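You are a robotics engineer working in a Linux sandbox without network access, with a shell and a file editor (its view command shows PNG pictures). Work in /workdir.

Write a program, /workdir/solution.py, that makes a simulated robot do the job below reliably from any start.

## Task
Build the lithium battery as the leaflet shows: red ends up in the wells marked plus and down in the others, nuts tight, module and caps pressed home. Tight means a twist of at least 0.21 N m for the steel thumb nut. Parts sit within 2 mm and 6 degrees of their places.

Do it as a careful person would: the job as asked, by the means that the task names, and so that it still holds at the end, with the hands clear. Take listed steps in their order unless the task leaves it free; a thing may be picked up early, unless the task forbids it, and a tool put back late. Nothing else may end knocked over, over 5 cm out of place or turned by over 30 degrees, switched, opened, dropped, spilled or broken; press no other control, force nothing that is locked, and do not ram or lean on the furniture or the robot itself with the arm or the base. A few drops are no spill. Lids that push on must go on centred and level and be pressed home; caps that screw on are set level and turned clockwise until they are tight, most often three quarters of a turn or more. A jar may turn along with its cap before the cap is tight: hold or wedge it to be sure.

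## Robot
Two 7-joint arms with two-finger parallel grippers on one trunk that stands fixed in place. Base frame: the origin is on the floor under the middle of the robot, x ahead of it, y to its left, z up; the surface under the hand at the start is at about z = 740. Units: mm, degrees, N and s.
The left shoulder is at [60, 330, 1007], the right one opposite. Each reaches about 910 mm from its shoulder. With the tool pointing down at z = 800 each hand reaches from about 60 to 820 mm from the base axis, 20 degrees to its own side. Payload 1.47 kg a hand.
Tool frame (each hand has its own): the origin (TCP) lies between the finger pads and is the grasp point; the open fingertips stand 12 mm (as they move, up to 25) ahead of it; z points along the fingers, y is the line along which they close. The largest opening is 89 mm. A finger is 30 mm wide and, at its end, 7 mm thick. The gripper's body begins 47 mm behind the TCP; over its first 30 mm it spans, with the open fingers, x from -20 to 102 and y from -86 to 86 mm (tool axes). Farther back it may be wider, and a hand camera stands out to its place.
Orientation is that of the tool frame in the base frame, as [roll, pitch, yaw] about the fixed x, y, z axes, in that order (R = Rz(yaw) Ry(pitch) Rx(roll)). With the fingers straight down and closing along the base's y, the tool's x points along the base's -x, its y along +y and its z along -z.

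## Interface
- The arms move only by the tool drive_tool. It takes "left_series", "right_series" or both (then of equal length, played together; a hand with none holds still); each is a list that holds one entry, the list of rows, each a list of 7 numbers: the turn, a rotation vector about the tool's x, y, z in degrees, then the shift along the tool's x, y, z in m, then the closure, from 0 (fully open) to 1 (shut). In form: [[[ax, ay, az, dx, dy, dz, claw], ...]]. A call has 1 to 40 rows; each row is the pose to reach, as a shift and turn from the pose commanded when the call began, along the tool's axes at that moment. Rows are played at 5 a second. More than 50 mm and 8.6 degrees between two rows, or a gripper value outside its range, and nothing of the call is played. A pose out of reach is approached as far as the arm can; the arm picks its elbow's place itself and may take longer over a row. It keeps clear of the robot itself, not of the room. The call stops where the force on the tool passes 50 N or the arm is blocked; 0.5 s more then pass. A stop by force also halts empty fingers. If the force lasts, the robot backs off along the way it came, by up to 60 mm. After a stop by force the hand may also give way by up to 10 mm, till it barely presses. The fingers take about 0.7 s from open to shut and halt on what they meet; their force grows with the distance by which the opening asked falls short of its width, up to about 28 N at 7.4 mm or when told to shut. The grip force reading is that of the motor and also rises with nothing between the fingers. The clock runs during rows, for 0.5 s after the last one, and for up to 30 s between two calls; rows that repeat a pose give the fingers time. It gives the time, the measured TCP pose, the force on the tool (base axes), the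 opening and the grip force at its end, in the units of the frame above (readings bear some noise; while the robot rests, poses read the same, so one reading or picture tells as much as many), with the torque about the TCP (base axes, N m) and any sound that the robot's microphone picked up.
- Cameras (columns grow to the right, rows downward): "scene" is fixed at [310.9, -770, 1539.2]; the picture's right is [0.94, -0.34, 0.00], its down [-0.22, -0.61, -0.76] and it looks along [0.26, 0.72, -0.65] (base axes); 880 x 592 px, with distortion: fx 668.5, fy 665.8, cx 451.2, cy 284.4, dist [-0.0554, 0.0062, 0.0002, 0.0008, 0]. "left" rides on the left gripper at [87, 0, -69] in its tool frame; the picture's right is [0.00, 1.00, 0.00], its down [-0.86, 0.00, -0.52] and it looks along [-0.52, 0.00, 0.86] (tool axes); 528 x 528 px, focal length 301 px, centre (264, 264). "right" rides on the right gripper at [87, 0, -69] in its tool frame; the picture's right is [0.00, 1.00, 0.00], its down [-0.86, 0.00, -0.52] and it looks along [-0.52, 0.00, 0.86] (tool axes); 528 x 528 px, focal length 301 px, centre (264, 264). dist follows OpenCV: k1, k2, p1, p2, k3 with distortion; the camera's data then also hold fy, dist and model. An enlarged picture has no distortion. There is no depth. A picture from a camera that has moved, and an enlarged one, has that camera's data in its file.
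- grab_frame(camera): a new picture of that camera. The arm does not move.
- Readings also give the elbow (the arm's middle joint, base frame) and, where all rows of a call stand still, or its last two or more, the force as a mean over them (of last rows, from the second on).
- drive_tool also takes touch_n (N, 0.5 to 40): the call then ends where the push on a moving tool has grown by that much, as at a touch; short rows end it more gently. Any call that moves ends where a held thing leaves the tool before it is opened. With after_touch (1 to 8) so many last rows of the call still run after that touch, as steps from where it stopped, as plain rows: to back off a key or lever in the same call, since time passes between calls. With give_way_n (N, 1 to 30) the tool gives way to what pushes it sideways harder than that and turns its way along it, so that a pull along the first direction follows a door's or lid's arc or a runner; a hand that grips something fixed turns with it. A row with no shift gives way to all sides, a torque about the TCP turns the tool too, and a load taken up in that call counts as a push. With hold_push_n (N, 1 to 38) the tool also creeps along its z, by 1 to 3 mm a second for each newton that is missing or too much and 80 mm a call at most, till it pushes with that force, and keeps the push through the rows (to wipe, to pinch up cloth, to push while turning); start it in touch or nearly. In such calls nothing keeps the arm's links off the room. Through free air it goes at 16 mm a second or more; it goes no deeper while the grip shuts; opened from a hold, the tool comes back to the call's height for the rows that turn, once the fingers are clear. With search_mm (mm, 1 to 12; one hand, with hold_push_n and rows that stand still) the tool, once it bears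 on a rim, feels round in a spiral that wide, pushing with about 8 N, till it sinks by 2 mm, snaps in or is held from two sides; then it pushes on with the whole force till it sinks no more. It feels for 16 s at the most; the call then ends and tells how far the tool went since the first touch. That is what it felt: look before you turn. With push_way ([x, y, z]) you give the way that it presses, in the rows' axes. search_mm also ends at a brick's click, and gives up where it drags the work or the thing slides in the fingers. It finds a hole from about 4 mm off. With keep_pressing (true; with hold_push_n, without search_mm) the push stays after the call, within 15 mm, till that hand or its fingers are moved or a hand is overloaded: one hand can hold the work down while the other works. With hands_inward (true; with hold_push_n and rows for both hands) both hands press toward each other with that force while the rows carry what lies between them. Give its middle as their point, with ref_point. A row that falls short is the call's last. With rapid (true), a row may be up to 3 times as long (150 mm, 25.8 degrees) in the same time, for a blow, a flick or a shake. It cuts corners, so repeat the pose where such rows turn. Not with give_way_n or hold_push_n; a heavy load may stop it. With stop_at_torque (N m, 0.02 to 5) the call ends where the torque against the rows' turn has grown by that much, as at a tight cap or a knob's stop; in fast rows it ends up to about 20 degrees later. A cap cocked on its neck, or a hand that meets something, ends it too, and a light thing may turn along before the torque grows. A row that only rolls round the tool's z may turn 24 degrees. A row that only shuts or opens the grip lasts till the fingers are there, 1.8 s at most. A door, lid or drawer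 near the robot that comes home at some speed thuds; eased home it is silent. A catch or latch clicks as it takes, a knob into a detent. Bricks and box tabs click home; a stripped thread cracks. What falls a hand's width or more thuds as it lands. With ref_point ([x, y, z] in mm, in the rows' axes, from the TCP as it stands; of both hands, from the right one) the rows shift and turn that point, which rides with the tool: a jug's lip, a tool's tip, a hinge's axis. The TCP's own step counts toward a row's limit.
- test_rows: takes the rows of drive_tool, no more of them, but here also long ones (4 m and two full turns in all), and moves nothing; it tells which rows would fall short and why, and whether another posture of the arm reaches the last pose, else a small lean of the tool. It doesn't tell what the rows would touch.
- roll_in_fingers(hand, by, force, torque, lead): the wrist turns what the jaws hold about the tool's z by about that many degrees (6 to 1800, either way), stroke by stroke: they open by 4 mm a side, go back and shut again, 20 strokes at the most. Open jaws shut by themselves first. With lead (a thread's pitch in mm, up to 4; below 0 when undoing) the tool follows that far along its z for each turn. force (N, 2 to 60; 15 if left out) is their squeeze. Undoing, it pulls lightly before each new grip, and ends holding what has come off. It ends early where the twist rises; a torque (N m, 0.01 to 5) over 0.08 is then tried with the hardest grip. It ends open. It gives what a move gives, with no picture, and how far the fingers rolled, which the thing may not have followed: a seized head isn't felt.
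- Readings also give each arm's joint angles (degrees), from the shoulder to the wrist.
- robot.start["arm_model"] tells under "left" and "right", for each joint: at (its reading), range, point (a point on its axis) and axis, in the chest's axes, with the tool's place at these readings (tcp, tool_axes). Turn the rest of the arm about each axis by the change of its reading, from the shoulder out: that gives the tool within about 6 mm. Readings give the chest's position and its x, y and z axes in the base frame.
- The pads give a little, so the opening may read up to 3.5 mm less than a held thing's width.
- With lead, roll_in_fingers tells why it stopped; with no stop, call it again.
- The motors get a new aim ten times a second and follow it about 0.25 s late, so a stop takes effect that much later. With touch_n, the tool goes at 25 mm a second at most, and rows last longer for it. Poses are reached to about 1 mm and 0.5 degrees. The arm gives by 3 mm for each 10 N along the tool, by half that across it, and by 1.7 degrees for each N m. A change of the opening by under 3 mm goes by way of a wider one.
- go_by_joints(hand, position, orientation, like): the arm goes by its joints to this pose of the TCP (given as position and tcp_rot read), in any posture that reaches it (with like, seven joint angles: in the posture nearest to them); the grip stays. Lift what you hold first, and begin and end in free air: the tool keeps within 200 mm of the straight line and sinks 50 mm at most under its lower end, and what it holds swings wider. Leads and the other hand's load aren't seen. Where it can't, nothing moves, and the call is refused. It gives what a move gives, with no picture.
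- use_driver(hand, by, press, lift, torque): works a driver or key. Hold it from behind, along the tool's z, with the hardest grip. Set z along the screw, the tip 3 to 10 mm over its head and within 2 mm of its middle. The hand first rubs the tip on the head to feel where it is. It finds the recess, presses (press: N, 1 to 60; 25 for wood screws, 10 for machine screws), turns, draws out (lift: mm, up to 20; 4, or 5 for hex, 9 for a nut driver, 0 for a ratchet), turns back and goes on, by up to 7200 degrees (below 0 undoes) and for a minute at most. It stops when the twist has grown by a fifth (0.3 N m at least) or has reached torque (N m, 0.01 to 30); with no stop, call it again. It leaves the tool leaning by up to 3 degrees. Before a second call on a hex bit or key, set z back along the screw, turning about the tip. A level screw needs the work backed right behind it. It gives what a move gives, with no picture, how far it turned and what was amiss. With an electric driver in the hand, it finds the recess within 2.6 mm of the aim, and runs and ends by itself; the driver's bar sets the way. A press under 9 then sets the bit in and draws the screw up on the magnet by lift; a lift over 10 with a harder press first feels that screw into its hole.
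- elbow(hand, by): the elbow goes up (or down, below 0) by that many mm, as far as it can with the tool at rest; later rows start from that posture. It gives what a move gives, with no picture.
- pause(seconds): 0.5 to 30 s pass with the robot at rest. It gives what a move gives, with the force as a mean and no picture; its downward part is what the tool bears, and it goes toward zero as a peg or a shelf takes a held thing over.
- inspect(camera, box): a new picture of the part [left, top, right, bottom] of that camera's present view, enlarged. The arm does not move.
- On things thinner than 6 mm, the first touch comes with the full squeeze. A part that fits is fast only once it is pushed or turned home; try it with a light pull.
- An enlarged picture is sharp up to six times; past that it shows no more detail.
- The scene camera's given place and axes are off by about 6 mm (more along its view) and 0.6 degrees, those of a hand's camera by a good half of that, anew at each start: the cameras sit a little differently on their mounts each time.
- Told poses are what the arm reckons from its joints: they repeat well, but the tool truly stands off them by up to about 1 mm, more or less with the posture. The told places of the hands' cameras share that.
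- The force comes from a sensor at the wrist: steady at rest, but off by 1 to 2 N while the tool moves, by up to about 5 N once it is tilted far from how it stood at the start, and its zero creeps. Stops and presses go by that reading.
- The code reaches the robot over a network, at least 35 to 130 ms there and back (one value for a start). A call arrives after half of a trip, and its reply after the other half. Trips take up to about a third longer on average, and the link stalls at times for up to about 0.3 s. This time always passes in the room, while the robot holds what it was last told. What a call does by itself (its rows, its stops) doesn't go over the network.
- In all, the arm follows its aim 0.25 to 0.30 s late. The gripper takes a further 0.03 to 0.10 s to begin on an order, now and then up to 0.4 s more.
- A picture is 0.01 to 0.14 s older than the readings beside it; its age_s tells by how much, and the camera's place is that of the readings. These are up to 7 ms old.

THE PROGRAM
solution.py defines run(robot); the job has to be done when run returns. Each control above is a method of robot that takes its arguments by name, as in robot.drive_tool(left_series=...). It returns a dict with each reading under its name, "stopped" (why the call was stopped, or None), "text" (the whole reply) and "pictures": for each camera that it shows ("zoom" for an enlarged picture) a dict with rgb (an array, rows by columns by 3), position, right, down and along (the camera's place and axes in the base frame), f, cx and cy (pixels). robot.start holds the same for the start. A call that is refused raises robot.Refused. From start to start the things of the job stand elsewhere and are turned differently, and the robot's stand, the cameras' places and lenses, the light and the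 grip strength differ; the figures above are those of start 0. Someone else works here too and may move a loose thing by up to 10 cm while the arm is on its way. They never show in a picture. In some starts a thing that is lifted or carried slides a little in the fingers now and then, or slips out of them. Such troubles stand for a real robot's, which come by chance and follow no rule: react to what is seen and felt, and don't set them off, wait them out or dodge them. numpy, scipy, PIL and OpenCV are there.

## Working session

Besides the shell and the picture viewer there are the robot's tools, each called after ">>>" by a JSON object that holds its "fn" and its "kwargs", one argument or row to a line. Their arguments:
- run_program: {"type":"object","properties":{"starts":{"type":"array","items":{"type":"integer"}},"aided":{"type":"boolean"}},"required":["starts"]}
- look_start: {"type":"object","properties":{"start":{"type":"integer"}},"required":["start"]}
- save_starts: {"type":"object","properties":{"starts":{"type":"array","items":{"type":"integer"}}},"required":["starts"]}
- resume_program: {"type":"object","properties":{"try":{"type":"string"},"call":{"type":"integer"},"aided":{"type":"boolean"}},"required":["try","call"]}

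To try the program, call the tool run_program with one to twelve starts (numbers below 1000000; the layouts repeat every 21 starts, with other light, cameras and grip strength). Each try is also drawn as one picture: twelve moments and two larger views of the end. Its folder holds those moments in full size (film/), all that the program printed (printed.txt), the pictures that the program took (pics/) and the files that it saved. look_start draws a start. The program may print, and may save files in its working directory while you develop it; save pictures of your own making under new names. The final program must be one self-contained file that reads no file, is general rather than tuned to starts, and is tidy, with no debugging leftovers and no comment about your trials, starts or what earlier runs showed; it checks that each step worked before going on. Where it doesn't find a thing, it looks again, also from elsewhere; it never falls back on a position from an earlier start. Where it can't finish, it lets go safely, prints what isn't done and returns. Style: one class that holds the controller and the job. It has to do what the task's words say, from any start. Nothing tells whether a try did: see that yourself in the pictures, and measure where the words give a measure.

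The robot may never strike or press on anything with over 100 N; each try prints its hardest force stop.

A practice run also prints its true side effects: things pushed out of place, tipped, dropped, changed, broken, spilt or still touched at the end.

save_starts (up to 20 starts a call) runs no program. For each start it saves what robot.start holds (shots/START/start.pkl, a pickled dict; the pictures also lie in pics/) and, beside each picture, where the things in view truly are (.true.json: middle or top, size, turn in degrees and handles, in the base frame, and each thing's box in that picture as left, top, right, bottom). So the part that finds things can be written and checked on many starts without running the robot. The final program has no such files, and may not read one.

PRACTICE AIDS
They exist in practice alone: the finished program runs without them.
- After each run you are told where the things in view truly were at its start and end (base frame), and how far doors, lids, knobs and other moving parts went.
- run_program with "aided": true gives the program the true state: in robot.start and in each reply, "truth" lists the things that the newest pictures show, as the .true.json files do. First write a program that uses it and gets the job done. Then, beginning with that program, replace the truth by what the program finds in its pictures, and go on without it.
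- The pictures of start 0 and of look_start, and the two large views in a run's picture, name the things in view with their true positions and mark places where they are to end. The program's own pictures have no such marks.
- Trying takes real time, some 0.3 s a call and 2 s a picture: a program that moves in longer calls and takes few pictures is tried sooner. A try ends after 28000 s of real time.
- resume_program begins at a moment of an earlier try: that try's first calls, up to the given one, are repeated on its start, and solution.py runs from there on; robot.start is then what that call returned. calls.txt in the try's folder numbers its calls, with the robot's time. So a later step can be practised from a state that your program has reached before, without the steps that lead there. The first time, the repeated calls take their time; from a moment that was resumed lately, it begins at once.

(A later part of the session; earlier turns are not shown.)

```bash
cd /workdir; ls; wc -l src/*.py; cat src/a_head.py
```

```text
dev
pics
runs
shots
solution.py
src
start0
trace.txt
view
  337 src/a_head.py
  188 src/a_more.py
  139 src/b_core.py
  169 src/c_sight.py
  124 src/d_find.py
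  169 src/e_look.py
  134 src/f_plan.py
  468 src/g_job.py
 1728 total
"""Builds the lithium battery of the leaflet with a two-armed robot.

Every part is a small model of boxes and rods.  The hand cameras find the parts
by their outlines; a planner picks the hand, the grip and, where a part lies the
wrong way or too far off, a place to set it down and take it anew.  Each step is
checked by touch, sound or sight before the next one begins.

Lengths are in mm, angles in degrees, poses are 4 x 4 matrices.
"""
import time
from collections import Counter
from functools import partial
from types import SimpleNamespace as Record

import cv2
import numpy as np
from scipy.ndimage import maximum_filter1d
from scipy.sparse import csr_matrix
from scipy.sparse.csgraph import dijkstra
from scipy.spatial import KDTree
from scipy.spatial.transform import Rotation

X, Y, Z = np.eye(3)
TABLE, TRAY_TOP, CRUISE = 740.0, 751.0, 885.0  # heights; the hands travel above the last one
WIDEST = 88.9  # the fingers' greatest opening
SKIM, SAFELY_IN = 10.0, 150.0  # room enough above a thing, and from the table's front edge
HANDS = ("left", "right")
OTHER = dict(zip(HANDS, HANDS[::-1]))
# How far a pose may be off, as shifts and turns: of a thing that rests on the floor, and of any other.
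RESTING, LOOSE = (9, 9, 0.1, 0.1, 0.1, 12), (9, 9, 6, 12, 12, 12)
# The same in the tool's axes: of a part as it was gripped, and of one that has slid between the pads.
GRIPPED, SLID = (2, 0.5, 0.3, 0.5, 2, 0.5), (9, 0.5, 9, 1, 15, 1)
GIVE = np.array([0.15, 0.15, 0.3])  # of the arm, in mm per N along the tool's axes
NUDGES = 1.2 * np.array([0 * X, 0 * X, X, -X, Y, -Y])


def frame(turn=(0, 0, 0), shift=(0, 0, 0)):
    """Poses from rotation vectors and shifts."""
    turn, shift = np.broadcast_arrays(np.asarray(turn, float), np.asarray(shift, float))
    pose = np.zeros(turn.shape[:-1] + (4, 4))
    matrices = Rotation.from_rotvec(np.radians(turn.reshape(-1, 3))).as_matrix()
    pose[..., :3, :3] = matrices.reshape(turn.shape + (3,))
    pose[..., :3, 3] = shift
    pose[..., 3, 3] = 1
    return pose


def turned(axis, angles):
    return frame(np.multiply.outer(angles, axis))


def shifted(shift):
    return frame(shift=shift)


def raised(pose, height):
    return shifted(height * Z) @ pose


def inverse(pose):
    result = np.array(pose)
    result[..., :3, :3] = np.swapaxes(pose[..., :3, :3], -1, -2)
    result[..., :3, 3] = -(result[..., :3, :3] @ pose[..., :3, 3:])[..., 0]
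    return result


def spun(pose, vectors):
    return vectors @ np.swapaxes(pose[..., :3, :3], -1, -2)


def placed(pose, points):
    offset = pose[..., :3, 3]
    return spun(pose, points) + (offset if pose.ndim == 2 else offset[..., None, :])


def turn_of(pose):
    return np.degrees(Rotation.from_matrix(pose[..., :3, :3]).as_rotvec())


def length(vectors):
    return np.linalg.norm(vectors, axis=-1)


def angle_between(a, b):
    return np.degrees(np.arccos(np.clip((a * b).sum(-1), -1, 1)))


def lattice(*ranges):
    return np.stack(np.meshgrid(*ranges, indexing="ij"), -1).reshape(-1, len(ranges))


def about(pose, turn, point):
    """The pose after a turn (base axes) about a point."""
    return frame(turn, point) @ shifted(-np.asarray(point)) @ pose


def tool_at(position, heading=0.0, tilt=0.0):
    """Fingers down with the camera toward the heading; a tilt swings the fingertips that way."""
    return shifted(position) @ turned(Z, heading) @ turned(Y, -tilt) @ turned(X, 180)


def levelled(pose, height):
    return frame(np.degrees(np.arctan2(pose[1, 0], pose[0, 0])) * Z, (*pose[:2, 3], height))


def camera_of(picture):
    return np.vstack([np.column_stack([picture[key] for key in ("right", "down", "along", "position")]), (0, 0, 0, 1)])


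# ---------------------------------------------------------------- shapes
# A colour is the direction, in log RGB, in which a face differs from what lies beside it.
RED, BLUE, GREEN = np.array([[1.4, -1.4, 0], [-1.6, 0, 1.6], [-2, 2, 0]])
YELLOW, LIGHT = np.array([[-1.5, 3, -1.5], [0.8, 0.8, 0.8]])
DARK, UNWOODEN, ANY = -LIGHT, 1.6 * BLUE, np.zeros(3)


def edge(points, normal, hidden, outward, colour, radius=0.0):
    """Edge samples of a face.  They show while its normal faces the camera and `hidden` does not."""
    tangent = np.cross(normal, outward) if np.any(normal) else outward
    columns = np.broadcast_arrays(points, tangent, normal, hidden, colour)
    return np.hstack([*columns, np.full((len(points), 1), radius)])


def spread(extent):
    count = int(np.clip(0.75 * extent ** 0.7, 1, 26))
    return ((np.arange(count) + 0.5) / count - 0.5) * extent


def block(x, y, z0, z1, size_x, size_y, sides=None, top=None, rounding=0.0):
    """A box, or a flat mark where z0 == z1; `sides` colours its outline, `top` its upper face."""
    centre, half = np.array([x, y, (z0 + z1) / 2]), np.array([size_x, size_y, z1 - z0]) / 2
    core, samples = half - rounding, []
    for i, j, s, t in lattice(range(3), range(3), (1, -1), (1, -1)):
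        marked = top is not None and (i, s) == (2, 1)
        if i != j and (marked or sides is not None):
            normal, outward, k = s * np.eye(3)[i], t * np.eye(3)[j], 3 - i - j
            points = centre + core * (normal + outward) + np.outer(spread(2 * core[k]), np.eye(3)[k])
            samples.append(edge(points, normal, outward * (not marked), outward, top if marked else sides, rounding))
    return [[*centre, *half, 0]] * bool(z1 > z0), samples


def rod(x, y, z0, z1, diameter, sides=None, top=None, bottom=None, rounding=(0.0, 0.0)):
    """An upright cylinder, or a round mark where z0 == z1; `rounding` is for its lower and upper rim."""
    centre, radius = np.array([x, y, (z0 + z1) / 2]), diameter / 2
    angles = np.linspace(0, 2 * np.pi, int(np.clip(1.25 * diameter, 10, 24)), endpoint=False)
    radial, samples = np.c_[np.cos(angles), np.sin(angles), 0 * angles], []
    for normal, face, fillet in ((-Z, bottom, rounding[0]), (Z, top, rounding[1])):
        points = centre + radial * (radius - fillet) + normal * ((z1 - z0) / 2 - fillet)
        if face is not None:
            samples.append(edge(points, normal, 0 * Z, radial, face, fillet))
        elif sides is not None:
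            samples.append(edge(points, normal, radial, radial, sides, fillet))
        if sides is not None:
            samples.append(edge(points, radial, normal, normal, sides, fillet))
            axis = centre + np.outer(spread(z1 - z0 - 2 * max(rounding)), Z)
            samples.append(edge(axis, 0 * Z, 0 * Z, normal, sides, radius))
    return [[*centre, radius, radius, (z1 - z0) / 2, 1]] * bool(z1 > z0), samples


def skin(solids, spacing):
    """Points on the surfaces of solids."""
    clouds = []
    for *centre, a, b, c, is_rod in solids:
        half = np.array([a, b, c])
        points = lattice(*[np.linspace(-1, 1, int(np.ceil(2 * h / spacing)) + 1) for h in half])
        points = points[abs(points).max(1) == 1]
        if is_rod:
            points[:, :2] *= (abs(points[:, :2]).max(1) / (length(points[:, :2]) + 1e-9))[:, None]
        clouds.append(centre + points * half)
    return np.vstack(clouds)


def shape(kind, pieces, rests, step, cue=None, rotary=False):
    """A model.  It is looked for in its `rests` (turns), every `step` mm where its middle shows the `cue`."""
    solids = np.array([solid for piece in pieces for solid in piece[0]], float)
    samples = np.vstack([rows for piece in pieces for rows in piece[1]])
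    hull, core = (skin(solids * np.r_[1, 1, 1, [share] * 3, 1], max(4, solids[:, 3:6].max() / 12)) for share in (1, 0.7))
    return Record(kind=kind, solids=solids, samples=samples, hull=hull, core=core, size=length(hull).max(),
                  corners=[skin([solid], 12 if solid[6] else 999) for solid in solids],
                  rests=rests, step=step, cue=cue, rotary=rotary, fallen=False, haunt=None)


def varied(record, **changes):
    return Record(**{**vars(record), **changes})


def rolled(rolls, count, widest=180, pitches=(0,)):
    """Turns by each roll about y, then by each pitch about x, and then by `count` yaws."""
    yaw, pitch, roll = lattice(((np.arange(count) + count % 2 / 2) / count * 2 - 1) * widest, pitches, rolls).T
    return turned(Z, yaw) @ turned(X, pitch) @ turned(Y, roll)


ENDWISE = turned(Y, np.array([0.0, 180.0]))
# Wells in the leaflet's order, back row first: x, y and whether the red end is up.
WELLS = [(33 - 66 * row, 100 - 40 * i, (i + row) % 2 == 0) for row in range(2) for i in range(6)]
WELL_FLOOR, LID_SEAT, STUD_Y, STUD_TOP = 9.0, 71.0, 137.0, 95.0
CONNECTOR_TOP, TERMINALS = 27.5, {"black cap": (-33, 98), "red cap": (-33, -98)}
SMALL_PARTS, BASES = ("nut", "module", *TERMINALS), ("holder", "lid")


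def well_signs(x, y, plus):
    z = WELL_FLOOR + 0.6
    if plus:
        return [rod(x, y, z, z, 26, top=RED), block(x, y, z, z, 4, 16, top=LIGHT), block(x, y, z, z, 16, 4, top=LIGHT)]
    return [rod(x, y, z, z, 26, top=LIGHT), block(x, y, z, z, 4, 16, top=DARK)]


def cap(kind, colour):
    return shape(kind, [rod(0, 0, -10, 9.6, 19.7, colour, rounding=(1.3, 3)), rod(0, 0, -10, -10, 10.5, bottom=DARK)],
                 np.r_[ENDWISE, rolled([90], 12)], 4, colour, rotary=True)


SHAPES = {model.kind: model for model in (
    shape("tray",
          [block(0, 0, 0, 11, 340, 720), block(0, 0, 11, 11, 320, 700, top=UNWOODEN)]
          + [rod(x, y, 11, 17, 42.3, top=-UNWOODEN) for x, y in lattice((-95, -29, 37, 103), (201, 263, 325))]
          + [block(x, -296, 11, 23, 6, 80, top=-UNWOODEN) for x in (88, 110)]
          + [block(x, -200, 11, 33, 24, 24) for x in (-60, 80)],
          rolled([0], 12, 24), 12),
    shape("leaflet",
          [([], block(0, 0, 0, 320, 4, 410, UNWOODEN)[1])]
          + [block(0, 0, 0.8 * i ** 2, 0.8 * (i + 1) ** 2, 4, 410) for i in range(20)], rolled([30], 10, 25), 16),
    shape("holder",
          [block(0, 0, 0, 6, 116, 310, DARK), block(-36, -136, 6, 6, 36, 30, top=RED),
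           block(0, 0, 6, WELL_FLOOR, 106, 240)]
          + [block(x, 0, 6, 27.5, 3.5, 240) for x in (-51.25, -14.75, 14.75, 51.25)]
          + [block(x, y, 6, 27.5, 40, 7) for x, y in lattice((33, -33), np.linspace(-120, 120, 7))]
          + [block(0, y, 6, 40, 12, 16) for y in (98, -98)]
          + [rod(0, y, 6, STUD_TOP, 8) for y in (STUD_Y, -STUD_Y)]
          + [sign for well in WELLS for sign in well_signs(*well)],
          rolled([0], 20, 50), 7),
    shape("lid",
          [block(0, 0, 8, 13, 106, 310, DARK), block(0, 0, 13, CONNECTOR_TOP, 24, 60, top=LIGHT),
           block(0, 11, CONNECTOR_TOP, CONNECTOR_TOP, 4.2, 18.2, top=DARK),
           block(0, -14, CONNECTOR_TOP, CONNECTOR_TOP, 4.2, 10.2, top=DARK),
           rod(-33, -98, 13, 14.5, 28, top=RED), rod(-33, 98, 13, 14.5, 28, top=ANY)]
          + [block(x, 0, 0, 8, 2, 310) for x in (52, -52)]
          + [block(x, y, 14, 14, 16, 56, top=LIGHT) for x, y in ((33, 80), (33, 0), (33, -80), (-33, 40), (-33, -40))]
          + [rod(0, y, 13, 13, 9.6, top=DARK) for y in (STUD_Y, -STUD_Y)]
          + [rod(x, y, 14.5, 30, 9, ANY, rounding=(0, 1.2)) for x, y in TERMINALS.values()],
          rolled([0], 60), 8, LIGHT),
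    shape("divider",
          [block(0, 0, -33, 33, 2, 200, YELLOW)], rolled([0, 90], 60, 90), 5, YELLOW),
    shape("cell",
          [rod(0, 0, -35, 26.5, 32.2, BLUE, rounding=(1.1, 0)), rod(0, 0, 26.5, 34.8, 32.5, RED, rounding=(0, 0.9)),
           rod(0, 0, 35.3, 35.3, 12.8, top=-RED), rod(0, 0, -35.3, -35.3, 27.5, bottom=ANY)],
          np.r_[ENDWISE, rolled([90], 20)], 6, BLUE, rotary=True),
    shape("module",
          [block(0, 0, -8, 8, 29.6, 67.6, GREEN, rounding=1.2), block(0, -22, 8, 8, 22.2, 16.2, top=-GREEN),
           block(0, 11, -18, -8, 3.8, 18, DARK), block(0, -14, -18, -8, 3.8, 10, DARK)],
          np.r_[rolled([0, 36, -36, 90, -90, 180], 24), rolled([0], 24, pitches=(25, -25))], 5, GREEN),
    cap("red cap", RED),
    cap("black cap", DARK),
    shape("nut",
          [rod(0, 0, -1, 11, 27.2, ANY, top=ANY), rod(0, 0, -11, -1, 16, ANY, bottom=ANY),
           rod(0, 0, 11, 11, 8.6, top=DARK), rod(0, 0, -11, -11, 8.6, bottom=DARK)],
          np.r_[ENDWISE, rolled([90, 65], 12)], 4, ANY, rotary=True),
)}
# In its place between the cells, only the divider's bright upper edge shows well.
SEATED = {**SHAPES, "divider": shape("divider", [block(0, 0, -33, 33, 2, 200, top=LIGHT)], None, None)}
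# The same models as they are looked for on or against other things; the large ones only in a `haunt` at the holder.
FALLEN = {kind: varied(SHAPES[kind], fallen=True, **changes) for kind, changes in {
    "cell": dict(rests=np.r_[ENDWISE, rolled(range(18, 180, 18), 20)]),
    "divider": dict(rests=rolled(range(-30, 31, 15), 3, 6, range(-16, 17, 8)), step=8, cue=None, haunt=(16, 60)),
    "lid": dict(rests=rolled(range(-60, 61, 15), 5, 12), step=10, cue=None, haunt=(120, 30)),
    "module": dict(rests=rolled(range(0, 360, 30), 16, 180, range(-60, 61, 30)), step=6),
    **dict.fromkeys(("nut", *TERMINALS), {}),
}.items()}
COUNTS = {"tray": 1, "leaflet": 1, "lid": 1, "holder": 1, "divider": 1, "cell": 12,
          "module": 1, "red cap": 1, "black cap": 1, "nut": 2}


def fingertip(gap):
    """How far the fingertips stand ahead of the TCP."""
    return np.sqrt(55 ** 2 - (gap / 2 - 9) ** 2) - 30.04


def finger_solids(gap):
    tip, inner = fingertip(gap), gap / 2
    return np.array([block(0, side * (inner + y), tip - z0, tip - z1, width, thick)[0][0] for side in (1, -1)
                     for y, z0, z1, width, thick in ((3.5, 38, 0, 30, 7), (10, 38, 10, 16, 6))])


def hand_solids(gap):
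    """The gripper without its fingers: links, body, camera and wrist."""
    tip, inner = fingertip(gap), gap / 2
    links = [block(0, side * (inner + y), tip - z0, tip - z1, 24, thick) for side in (1, -1)
             for y, z0, z1, thick in ((14, 50, 26, 22), (18, 62, 38, 36), (22, 80, 50, 52))]
    body = [block(7, 0, -80, -47, 56, 104), block(-43, 0, -115, -80, 26, 34), block(96, 0, -98, -64, 36, 26),
            block(-1, 0, -155, -80, 74, 104), block(60, 0, -128, -88, 50, 16), rod(0, 0, -290, -155, 90)]
    return np.array([piece[0][0] for piece in links + body])


def entry(solids, origin, direction, shrink=0.0):
    """For each solid and ray, after how many direction lengths the ray enters it (inf if it misses)."""
    solids = solids[:, None]
    origin, half = origin - solids[..., :3], np.maximum(solids[..., 3:6] - shrink, 0.1)
    direction = np.where(abs(direction) < 1e-9, 1e-9, direction)
    near, far = (-half * np.sign(direction) - origin) / direction, (half * np.sign(direction) - origin) / direction
    near, far = near.max(-1), far.min(-1)
    a = (direction[..., :2] ** 2).sum(-1)
    middle = -(origin[..., :2] * direction[..., :2]).sum(-1) / a
    spare = half[..., 0] ** 2 - ((origin[..., :2] + middle[..., None] * direction[..., :2]) ** 2).sum(-1)
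    chord = np.where(solids[..., 6] > 0, np.sign(spare) * np.sqrt(abs(spare) / a), np.inf)
    near, far = np.maximum(near, middle - chord), np.minimum(far, middle + chord)
    return np.where((near < far) & (far > 0), near, np.inf)


# ---------------------------------------------------------------- heights
GRID_ORIGIN, GRID_SIZE = np.array([-100, -900]), np.array([1300, 1800])


def relief_of(things):
    """The heights of things on a 1 mm grid over the workplace, kept by the margin they are widened by."""
    tops = [placed(thing.pose, corners) for thing in things for corners in thing.shape.corners]
    heights = np.full(GRID_SIZE, TABLE, np.float32)
    for points in sorted(tops, key=lambda points: points[:, 2].max()):
        polygon = cv2.convexHull(((points[:, :2] - GRID_ORIGIN)[:, ::-1] * 8).astype(np.int32))
        cv2.fillConvexPoly(heights, polygon, points[:, 2].max(), shift=3)
    return {0: heights}


def under(relief, points, margin=0):
    """The greatest height within `margin` of each point."""
    if margin not in relief:
        form = cv2.MORPH_ELLIPSE if margin < 10 else cv2.MORPH_RECT
        relief[margin] = cv2.dilate(relief[0], cv2.getStructuringElement(form, (2 * margin + 1,) * 2))
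    cells = np.clip((points[..., :2] - GRID_ORIGIN + 0.5).astype(int), 0, GRID_SIZE - 1)
    return relief[margin][cells[..., 0], cells[..., 1]]


def clearance(relief, poses, points, margin):
    """For each pose, how far the points that ride with it are above everything."""
    batches = (placed(batch, points) for batch in np.array_split(poses, len(poses) // 500 + 1))
    return np.concatenate([(cloud[..., 2] - under(relief, cloud, margin)).min(-1) for cloud in batches])
```

```bash
cd /workdir; cat src/a_more.py src/b_core.py
```

```text
# ---------------------------------------------------------------- grips
def hand_points(*gaps):
    """Points on the hand at each of these openings."""
    return Record(tips=skin(finger_solids(gaps[0])[::2], 99), fingers=skin(np.vstack([*map(finger_solids, gaps)]), 7),
                  front=skin(np.r_[hand_solids(gaps[0])[:6], hand_solids(gaps[-1])[:9]], 14),
                  back=skin(hand_solids(0)[9:], 24))


def pinch(kind, closings, width, face, enough, depths, sides=(0,), turns=np.arange(0, 360, 7.5), spare=10.0, cost=0.0):
    """The tool poses, in a part's axes, that pinch it along the y axes of the `closings`, and what each costs.

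    `face` is the extent in x and z of what the pads can press on, `enough` the share of it that holds well.
    """
    contacts = lattice(*[np.linspace(-0.5, 0.5, min(int(size) + 1, 41)) * size for size in (face[0], 0, face[1])])
    body, tip, grips, costs = skin(SHAPES[kind].solids, 5), fingertip(width), [], []
    depth, side = lattice(depths, sides).T[..., None]
    for closing in closings:
        for turn in turned(Y, np.array(turns, float)):
            x, _, z = spun(inverse(turn), contacts).T
            end = z.min() + depth
            middle = (x * (z < end)).sum(1, keepdims=True) / (z < end).sum(1, keepdims=True) + side
            hold = ((abs(x - middle) < 14) & (z < end - 0.5) & (z > end - 38)).mean(1) / enough
            tools = closing @ turn @ shifted(np.c_[middle, 0 * end, end - tip])
            u, v, w = np.moveaxis(placed(inverse(tools), body), -1, 0)
            on_palm = w < np.where(abs(u) < 45, tip - 50, -55)
            on_finger = (abs(v) > width / 2 + 0.6) & (abs(u) < 17) & (w < tip + 1.5)
            good = (hold > 0.25) & ~(on_palm | on_finger).any(1)
            grips.append(tools[good])
            costs.append((cost + 10 * (1 - np.minimum(hold, 1)) ** 2 + (side[:, 0] / 14) ** 2 - 0.2 * np.minimum(hold, 1.3))[good])
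    return Record(width=width, opening=width + spare, grips=np.concatenate(grips), costs=np.concatenate(costs),
                  points=hand_points(width, width + spare))


def both_ways(turn=(0, 0, 0), shift=(0, 0, 0)):
    return frame(turn, shift) @ turned(Z, np.array([0.0, 180.0]))


def small_pinches(kind, middle, width, height, enough):
    """Plain pinches of a small round part, and finely spaced ones by a corner of the pads that can turn it over."""
    alike = kind, [shifted(middle * Z)], width, (0, height), enough
    return [pinch(*alike, (6, 9, 12, 15, 19), (-11, -7, 0, 7, 11)),
            pinch(*alike, np.arange(4, 17, 1.5), np.arange(-13, 14, 2), lattice((30, 60), (0, 90, 180, 270)).sum(1))]


PINCHES = {
    "cell": [pinch("cell", [frame()], 32, (0, 68), 0.32, (14, 19, 25, 33, 42), (-10, 0, 10)),
             pinch("cell", both_ways(90 * X), 70, (20, 20), 0.8, (13, 16, 19), (-12, -6, 0, 6, 12), [0], spare=12, cost=1)],
    "divider": [pinch("divider", both_ways(90 * Z, aside * Y), 2, (30, 66), 0.2, (11, 14, 17, 20), spare=8, cost=abs(aside) / 6)
                for aside in (0, 25, -25, 50, -50)],
    "lid": [pinch("lid", both_ways(shift=20.25 * Z), 60, (24, 14.5), 0.8, (10, 12.5)),
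            pinch("lid", both_ways(90 * Z, 20.25 * Z), 24, (30, 14.5), 0.8, (10, 12.5), cost=3)],
    "module": [pinch("module", both_ways(90 * Z), 29.6, (40, 16), 0.55, (10, 14, 18, 24), (-8, 0, 8)),
               pinch("module", both_ways(), 67.6, (29.6, 16), 0.75, (10, 14, 18, 24), (-8, 0, 8))],
    "nut": small_pinches("nut", 5, 27.2, 12, 0.9),
    **{kind: small_pinches(kind, 0, 19.7, 18, 0.7) for kind in TERMINALS},
}
# The turns that leave a part as it was, and those in which it can be set down on the way.
TWINS = {kind: turned(Z, np.arange(0.0, 360, 15 if SHAPES[kind].rotary else 180 if kind == "divider" else 360))
         for kind in PINCHES}
PARK_TURNS = {**{kind: np.r_[ENDWISE, rolled([90], 8)] for kind in PINCHES}, "divider": np.zeros((0, 4, 4)),
              "lid": rolled([0], 8), "module": rolled([36, -36, 90, -90, 180], 8)}
# How far the hand may lean, and how far the part may be off the hand's axis, when a part goes into its place.
LEAN_LIMITS = {"cell": (31, 99), "divider": (23, 99), "lid": (16, 99), "module": (23, 7), "nut": (3, 1),
               "red cap": (23, 9), "black cap": (23, 9)}


REGRIP_COST = 4.0
# The surveys of the table in turn: how far to each side of its middle the cameras aim, and their headings and tilts.
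SURVEYS = ((225, ((55, 12), (-55, 12))), (225, ((0, 0), (-100, 20))), (350, ((55, 12), (-55, 12))),
           (110, ((0, 0), (0, 55))), (280, ((100, 20), (0, 45))))
# The thumb nuts: their thread, a stroke of the wrist and the fingers' opening.
PITCH, THREAD_LENGTH, STROKE, NUT_OPENING = 1.25, 7.0, 238.0, 37.0
# Twists in N m: of a nut that bears, of one that is tight with a margin, and the most that is applied.
BEARING, TIGHT, FIRM = 0.2, 0.24, 0.36


# Where each part goes, in the holder's axes and in the leaflet's order.
SEATS = ([("cell", shifted([x, y, WELL_FLOOR + 35]) @ ENDWISE[int(not red_up)]) for x, y, red_up in WELLS]
         + [("divider", shifted(42 * Z)), ("lid", shifted(LID_SEAT * Z))]
         + [("nut", shifted([0, y, LID_SEAT + 24.7])) for y in (STUD_Y, -STUD_Y)]
         + [("module", shifted((LID_SEAT + CONNECTOR_TOP + 8) * Z))]
         + [(kind, shifted([x, y, LID_SEAT + 24.5])) for kind, (x, y) in TERMINALS.items()])


def joined(base, part, pose):
    """The model of a base with an upright or upturned part fixed on it, with the edges that show from above."""
    solids, samples = part.solids.copy(), part.samples.copy()
    solids[:, :3], samples[:, :3] = placed(pose, solids[:, :3]), placed(pose, samples[:, :3])
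    samples[:, 3:12] = spun(pose, samples[:, 3:12].reshape(-1, 3)).reshape(-1, 9)
    showing = np.isinf(entry(solids, base.samples[:, :3], Z, -0.5)).all(0)
    pieces = (base.solids, [base.samples[showing]]), (solids, [samples[samples[:, 8] > 0.5]])
    return shape(base.kind, pieces, base.rests, base.step)


def refined(model):
    """The model with half the steps between the places and turns in which it is looked for."""
    return varied(model, rests=np.r_[model.rests, turned(Z, 15) @ model.rests], step=model.step / 2)


# ---------------------------------------------------------------- arms
# Balls that cover the hand, and the radii of all the points that `bones` gives.
HAND_BALLS = np.array([(0, 0, -230, 60), (0, 0, -130, 60), (0, 0, -10, 45), (95, 0, -80, 30), (0, 65, -60, 30), (0, -65, -60, 30)])
GIRTHS = np.r_[[60] * 7, HAND_BALLS[:, 3]]


def link_moves(arm, joints):
    """How each link has moved from where the arm's model has it."""
    moves = frame((joints - arm.at)[..., None] * arm.axes, arm.points) @ shifted(-arm.points)
    for i in range(1, 7):
        moves[..., i, :, :] = moves[..., i - 1, :, :] @ moves[..., i, :, :]
    return moves


def tool_of(arm, joints):
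    return link_moves(arm, joints)[..., 6, :, :] @ arm.tool


def bones(arm, joints):
    """Points along the forearm, the last of them the wrist, and then in the hand."""
    moves, elbow, wrist = link_moves(arm, joints), arm.points[3], arm.points[5]
    forearm = np.r_[elbow + np.outer((110, -110), arm.axes[3]), np.linspace(elbow, wrist, 5)]
    return np.concatenate([placed(moves[:, 3], forearm), placed(moves[:, 6] @ arm.tool, HAND_BALLS[:, :3])], 1)


def arm_of(model, chest):
    """An arm's chain, with the measures that it has when all joints read zero."""
    tool = shifted(model["tcp"])
    tool[:3, :3] = Rotation.from_matrix(np.transpose(model["tool_axes"])).as_matrix()
    axes = spun(chest, np.array(model["axis"]))
    arm = Record(at=np.array(model["at"]), points=placed(chest, np.array(model["point"])),
                 axes=axes / length(axes)[:, None], tool=chest @ tool, mirror=np.sign(axes[0, 2]))
    moves = link_moves(arm, np.zeros(7))
    elbow, wrist = (placed(moves[i], arm.points[i]) for i in (3, 5))
    arm.upper, arm.fore = elbow - arm.points[1], wrist - elbow
    arm.wrist = placed(inverse(moves[6] @ arm.tool), wrist)
    arm.rest = postures(arm, tool_at(arm.points[1] * (0, 1.05, 0) + (500, 0, 1240)))
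    forearm = bones(arm, arm.rest[None])[0]
    arm.resting = np.r_[forearm, np.linspace(arm.points[1] - 250 * Z, arm.points[1], 4), [(arm.points[1] + forearm[2]) / 2]]
    return arm


def postures(arm, tools, slack=0):
    """Joint angles for tool poses, with the third joint at zero so that the elbow stands up; nan if out of reach."""
    x, y, z, position = np.moveaxis(tools[..., :3, :], -1, 0)
    upper, fore = length(arm.upper), length(arm.fore)
    hub = position + arm.wrist[2] * z - arm.points[1]
    pointing, outward = hub * (1, 1, 0), 0 * hub
    for _ in range(8):
        last, outward = outward, pointing - (pointing * z).sum(-1, keepdims=True) * z
        outward /= length(outward)[..., None] + 1e-9
        wrist = hub + arm.wrist[0] * outward
        span, bearing = length(wrist), np.arctan2(wrist[..., 1], wrist[..., 0])
        slope = np.arccos(wrist[..., 2] / span)
        shoulder = slope - np.arccos(np.clip((upper ** 2 + span ** 2 - fore ** 2) / (2 * upper * span), -1, 1))
        forearm = slope + np.arccos(np.clip((fore ** 2 + span ** 2 - upper ** 2) / (2 * fore * span), -1, 1))
        shoulder, forearm = shoulder - np.arctan2(*arm.upper[::2]), forearm - np.arctan2(*arm.fore[::2])
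        pointing = np.stack([np.sin(forearm) * np.cos(bearing), np.sin(forearm) * np.sin(bearing), np.cos(forearm)], -1)
    level, hinge = np.stack([-np.sin(bearing), np.cos(bearing), 0 * bearing], -1), np.cross(outward, z)
    twist = np.arctan2((np.cross(level, hinge) * pointing).sum(-1), (level * hinge).sum(-1))
    bend, roll = np.arccos((pointing * z).sum(-1)), np.arctan2(-(outward * y).sum(-1), (outward * x).sum(-1))
    joints = np.degrees(np.stack([arm.mirror * bearing, shoulder, 0 * span, forearm - shoulder,
                                  arm.mirror * twist, bend, arm.mirror * roll], -1))
    within = (joints + slack > (-100, -70, -1, 36, -115, 12, -135)) & (joints - slack < (100, 100, 1, 174, 115, 135, 135))
    return np.where((within.all(-1) & (angle_between(last, outward) < 1))[..., None], joints, np.nan)


def cheapest_route(spots, heights, risks):
    """Which spots lead from the first to the second with the least sum of risk times distance."""
    a, b = KDTree(spots).query_pairs(27, output_type="ndarray").T
    costs = (length(spots[a] - spots[b]) + abs(heights[a] - heights[b]) + 0.01) * (risks[a] + risks[b])
    _, onward = dijkstra(csr_matrix((costs, (a, b)), (len(spots),) * 2), False, 1, True)
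    route = [0]
    while route[-1] != 1:
        route.append(onward[route[-1]])
    return route


class Trouble(Exception):
    """A step did not go as planned."""


class Refusal(Trouble):
    """The robot did not take a call."""


class BatteryBuilder:
    """The controller of both arms and the job that it does."""

    def __init__(self, robot):
        self.robot, self.readings = robot, dict(robot.start)
        chest = shifted(robot.start["chest position"])
        chest[:3, :3] = np.transpose(robot.start["chest axes"])
        self.arms, self.eye, self.mount, self.opening, self.aimed = {}, {}, {}, {}, {}
        self.bias, self.settled, self.snaps = {hand: np.zeros(3) for hand in HANDS}, False, 0
        for self.hand in HANDS:
            picture = robot.start["pictures"][self.hand]
            self.arms[self.hand] = arm_of(robot.start["arm_model"][self.hand], chest)
            self.eye[self.hand] = Record(pose=inverse(self.tool()) @ camera_of(picture), f=picture["f"],
                                         half=len(picture["rgb"]) / 2)
            self.mount[self.hand], self.opening[self.hand], self.aimed[self.hand] = np.eye(4), WIDEST, self.tool()
        self.things, self.seated, self.to_come = [], [], dict(COUNTS)
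        self.load, self.holder, self.offered = None, None, False
        self.walls, self.brink = np.full(2, np.inf), -np.inf
        self.failures, self.mistaken, self.surveys, self.done, self.called = [], [], 0, [], time.monotonic()

    # ------------------------------------------------------------ motion of the working hand

    def read(self, name):
        return np.array(self.readings[f"{self.hand}_{name}"], float)

    def tool(self):
        return frame(Rotation.from_euler("xyz", self.read("tcp_rot"), degrees=True).as_rotvec(degrees=True),
                     self.read("position") + self.bias[self.hand])

    def call(self, control, aim=None, may_stop=False, **arguments):
        """Uses a control, keeps track of aim and load, and raises Trouble if the call is refused or cut short."""
        try:
            reply = getattr(self.robot, control)(**arguments)
        except self.robot.Refused as refusal:
            raise Refusal(f"{control} was refused: {refusal}")
        self.readings.update(reply)
        self.called = time.monotonic()
        self.snaps += "heard: snap" in reply["text"]
        self.settled = aim is None
        if reply["stopped"] or "hold_push_n" in arguments:
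            aim = self.tool() @ shifted(-GIVE * (self.read("ft_force") @ self.tool()[:3, :3]))
        if aim is not None:
            self.aimed[self.hand] = aim
        if self.load:
            self.load.thing.pose = self.tool() @ self.load.pose
            if self.read("finger_gap") < max(self.load.way.width - 6, 0.8) or "left the" in str(reply["stopped"]):
                lost, self.load = self.load.thing, None
                self.forget(lost)
                raise Trouble(f"the {lost.kind} slipped out of the fingers")
        if reply["stopped"] and not may_stop:
            raise Trouble(f"the {self.hand} hand was stopped: {reply['stopped']}")
        return reply

    def stay_in_touch(self):
        """Keeps the link to the robot alive during long computations."""
        if time.monotonic() - self.called > 15:
            self.call("pause", seconds=0.5)

    def drive(self, rows, gap=None, **options):
        """Plays rows of turns and shifts (mm) from the pose aimed at last, with an opening of the fingers."""
        gap = self.opening[self.hand] = self.opening[self.hand] if gap is None else gap
        series = [[*np.multiply(row, [1, 1, 1, 1e-3, 1e-3, 1e-3]).tolist(), float(1 - gap / WIDEST)] for row in rows]
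        aim = self.aimed[self.hand] @ frame(rows[-1][:3], rows[-1][3:])
        return self.call("drive_tool", aim, bool(options), **{f"{self.hand}_series": [series]}, **options)

    def move(self, *tools, step=45.0, dwell=0, **options):
        """Drives the tool along straight lines through the poses, `step` mm a row; returns whether it was stopped."""
        poses = [self.aimed[self.hand]]
        for tool in tools:
            turn, shift = turn_of(inverse(poses[-1]) @ tool), (tool - poses[-1])[:3, 3]
            shares = np.linspace(0, 1, int(max(length(shift) / step, length(turn) / 8)) + 2)[1:, None]
            poses += [*shifted(shares * shift) @ poses[-1] @ frame(shares * turn)]
        for stretch in np.array_split(poses[1:] + poses[-1:] * dwell, (len(poses) + dwell) // 23 + 1):
            rows = inverse(self.aimed[self.hand]) @ stretch
            if self.drive(np.c_[turn_of(rows), rows[:, :3, 3]], **options)["stopped"]:
                return True
        return False

    def feel(self, *tools, force=4, step=4.5):
        """Moves slowly through the poses till something is touched; returns how far above the last one it ends."""
        self.move(*tools, step=step, touch_n=force)
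        return self.tool()[2, 3] - tools[-1][2, 3]

    def press(self, force, **options):
        """Pushes straight down with a force, and eases off again."""
        self.drive(np.zeros((6, 6)), hold_push_n=force, push_way=(-self.tool()[2, :3]).tolist(), **options)
        self.move(self.tool())

    def open_to(self, gap):
        if gap != self.opening[self.hand]:
            self.drive(np.zeros((1, 6)), gap)

    def go(self, joints, tool=None):
        """Goes to a posture by the joints, or by rows along the same way if that is refused."""
        arm, start = self.arms[self.hand], self.read("joint angles")
        tool = tool_of(arm, joints) if tool is None else tool
        try:
            self.call("go_by_joints", tool, hand=self.hand, position=(tool[:3, 3] - self.bias[self.hand]).tolist(),
                      like=joints.tolist(), orientation=Rotation.from_matrix(tool[:3, :3]).as_euler("xyz", degrees=True).tolist())
        except Refusal:
            self.move(*tool_of(arm, np.linspace(start, joints, int(abs(joints - start).max() / 5) + 2))[1:-1], tool)

    def outside(self):
        """Points on the hand and its load, in the tool's axes."""
        points = hand_points(float(self.read("finger_gap")))
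        load = [placed(self.load.pose, self.load.thing.shape.hull)] if self.load else []
        return np.vstack([points.fingers, points.front, points.back, *load])

    def leeway(self, route, points, relief):
        """By how much a way through postures keeps the points of the hand, and the arm, off everything."""
        path = np.linspace(route[:-1], route[1:], 70).reshape(-1, 7)
        return min(clearance(relief, tool_of(self.arms[self.hand], path), points, 12).min(),
                   self.room(self.hand, path, relief).min() + 25,
                   np.interp(self.spacing(self.hand, path).min(), (-100, 0), (1, SKIM + 3)))

    def posture(self, tool):
        joints = postures(self.arms[self.hand], tool, slack=5)
        if np.isnan(joints[0]):
            raise Trouble(f"the {self.hand} hand cannot reach {tool[:3, 3].round()}")
        return joints

    def travel(self, tool):
        """Goes to a tool pose through free air, in an arch if the straight way is too low."""
        start, end = self.read("joint angles"), self.posture(tool)
        points, relief = self.outside(), self.relief_without(self.load and self.load.thing)
        routes = [[start, end]] + [[start, (start + end) / 2 - arch * np.eye(7)[1], end] for arch in (6, 14, 26)]
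        margins = [self.leeway(route, points, relief) for route in routes]
        if max(margins) < 0:
            raise Trouble(f"no free way leads to {tool[:3, 3].round()}")
        for joints in routes[np.argmax(margins)][1:-1]:
            self.go(joints)
        self.go(end, tool)

    def rest(self):
        self.travel(tool_of(self.arms[self.hand], self.arms[self.hand].rest))

    def use(self, hand):
        """Makes a hand the working one; the other goes to rest."""
        if hand != self.hand:
            self.rest()
            self.hand = hand
```

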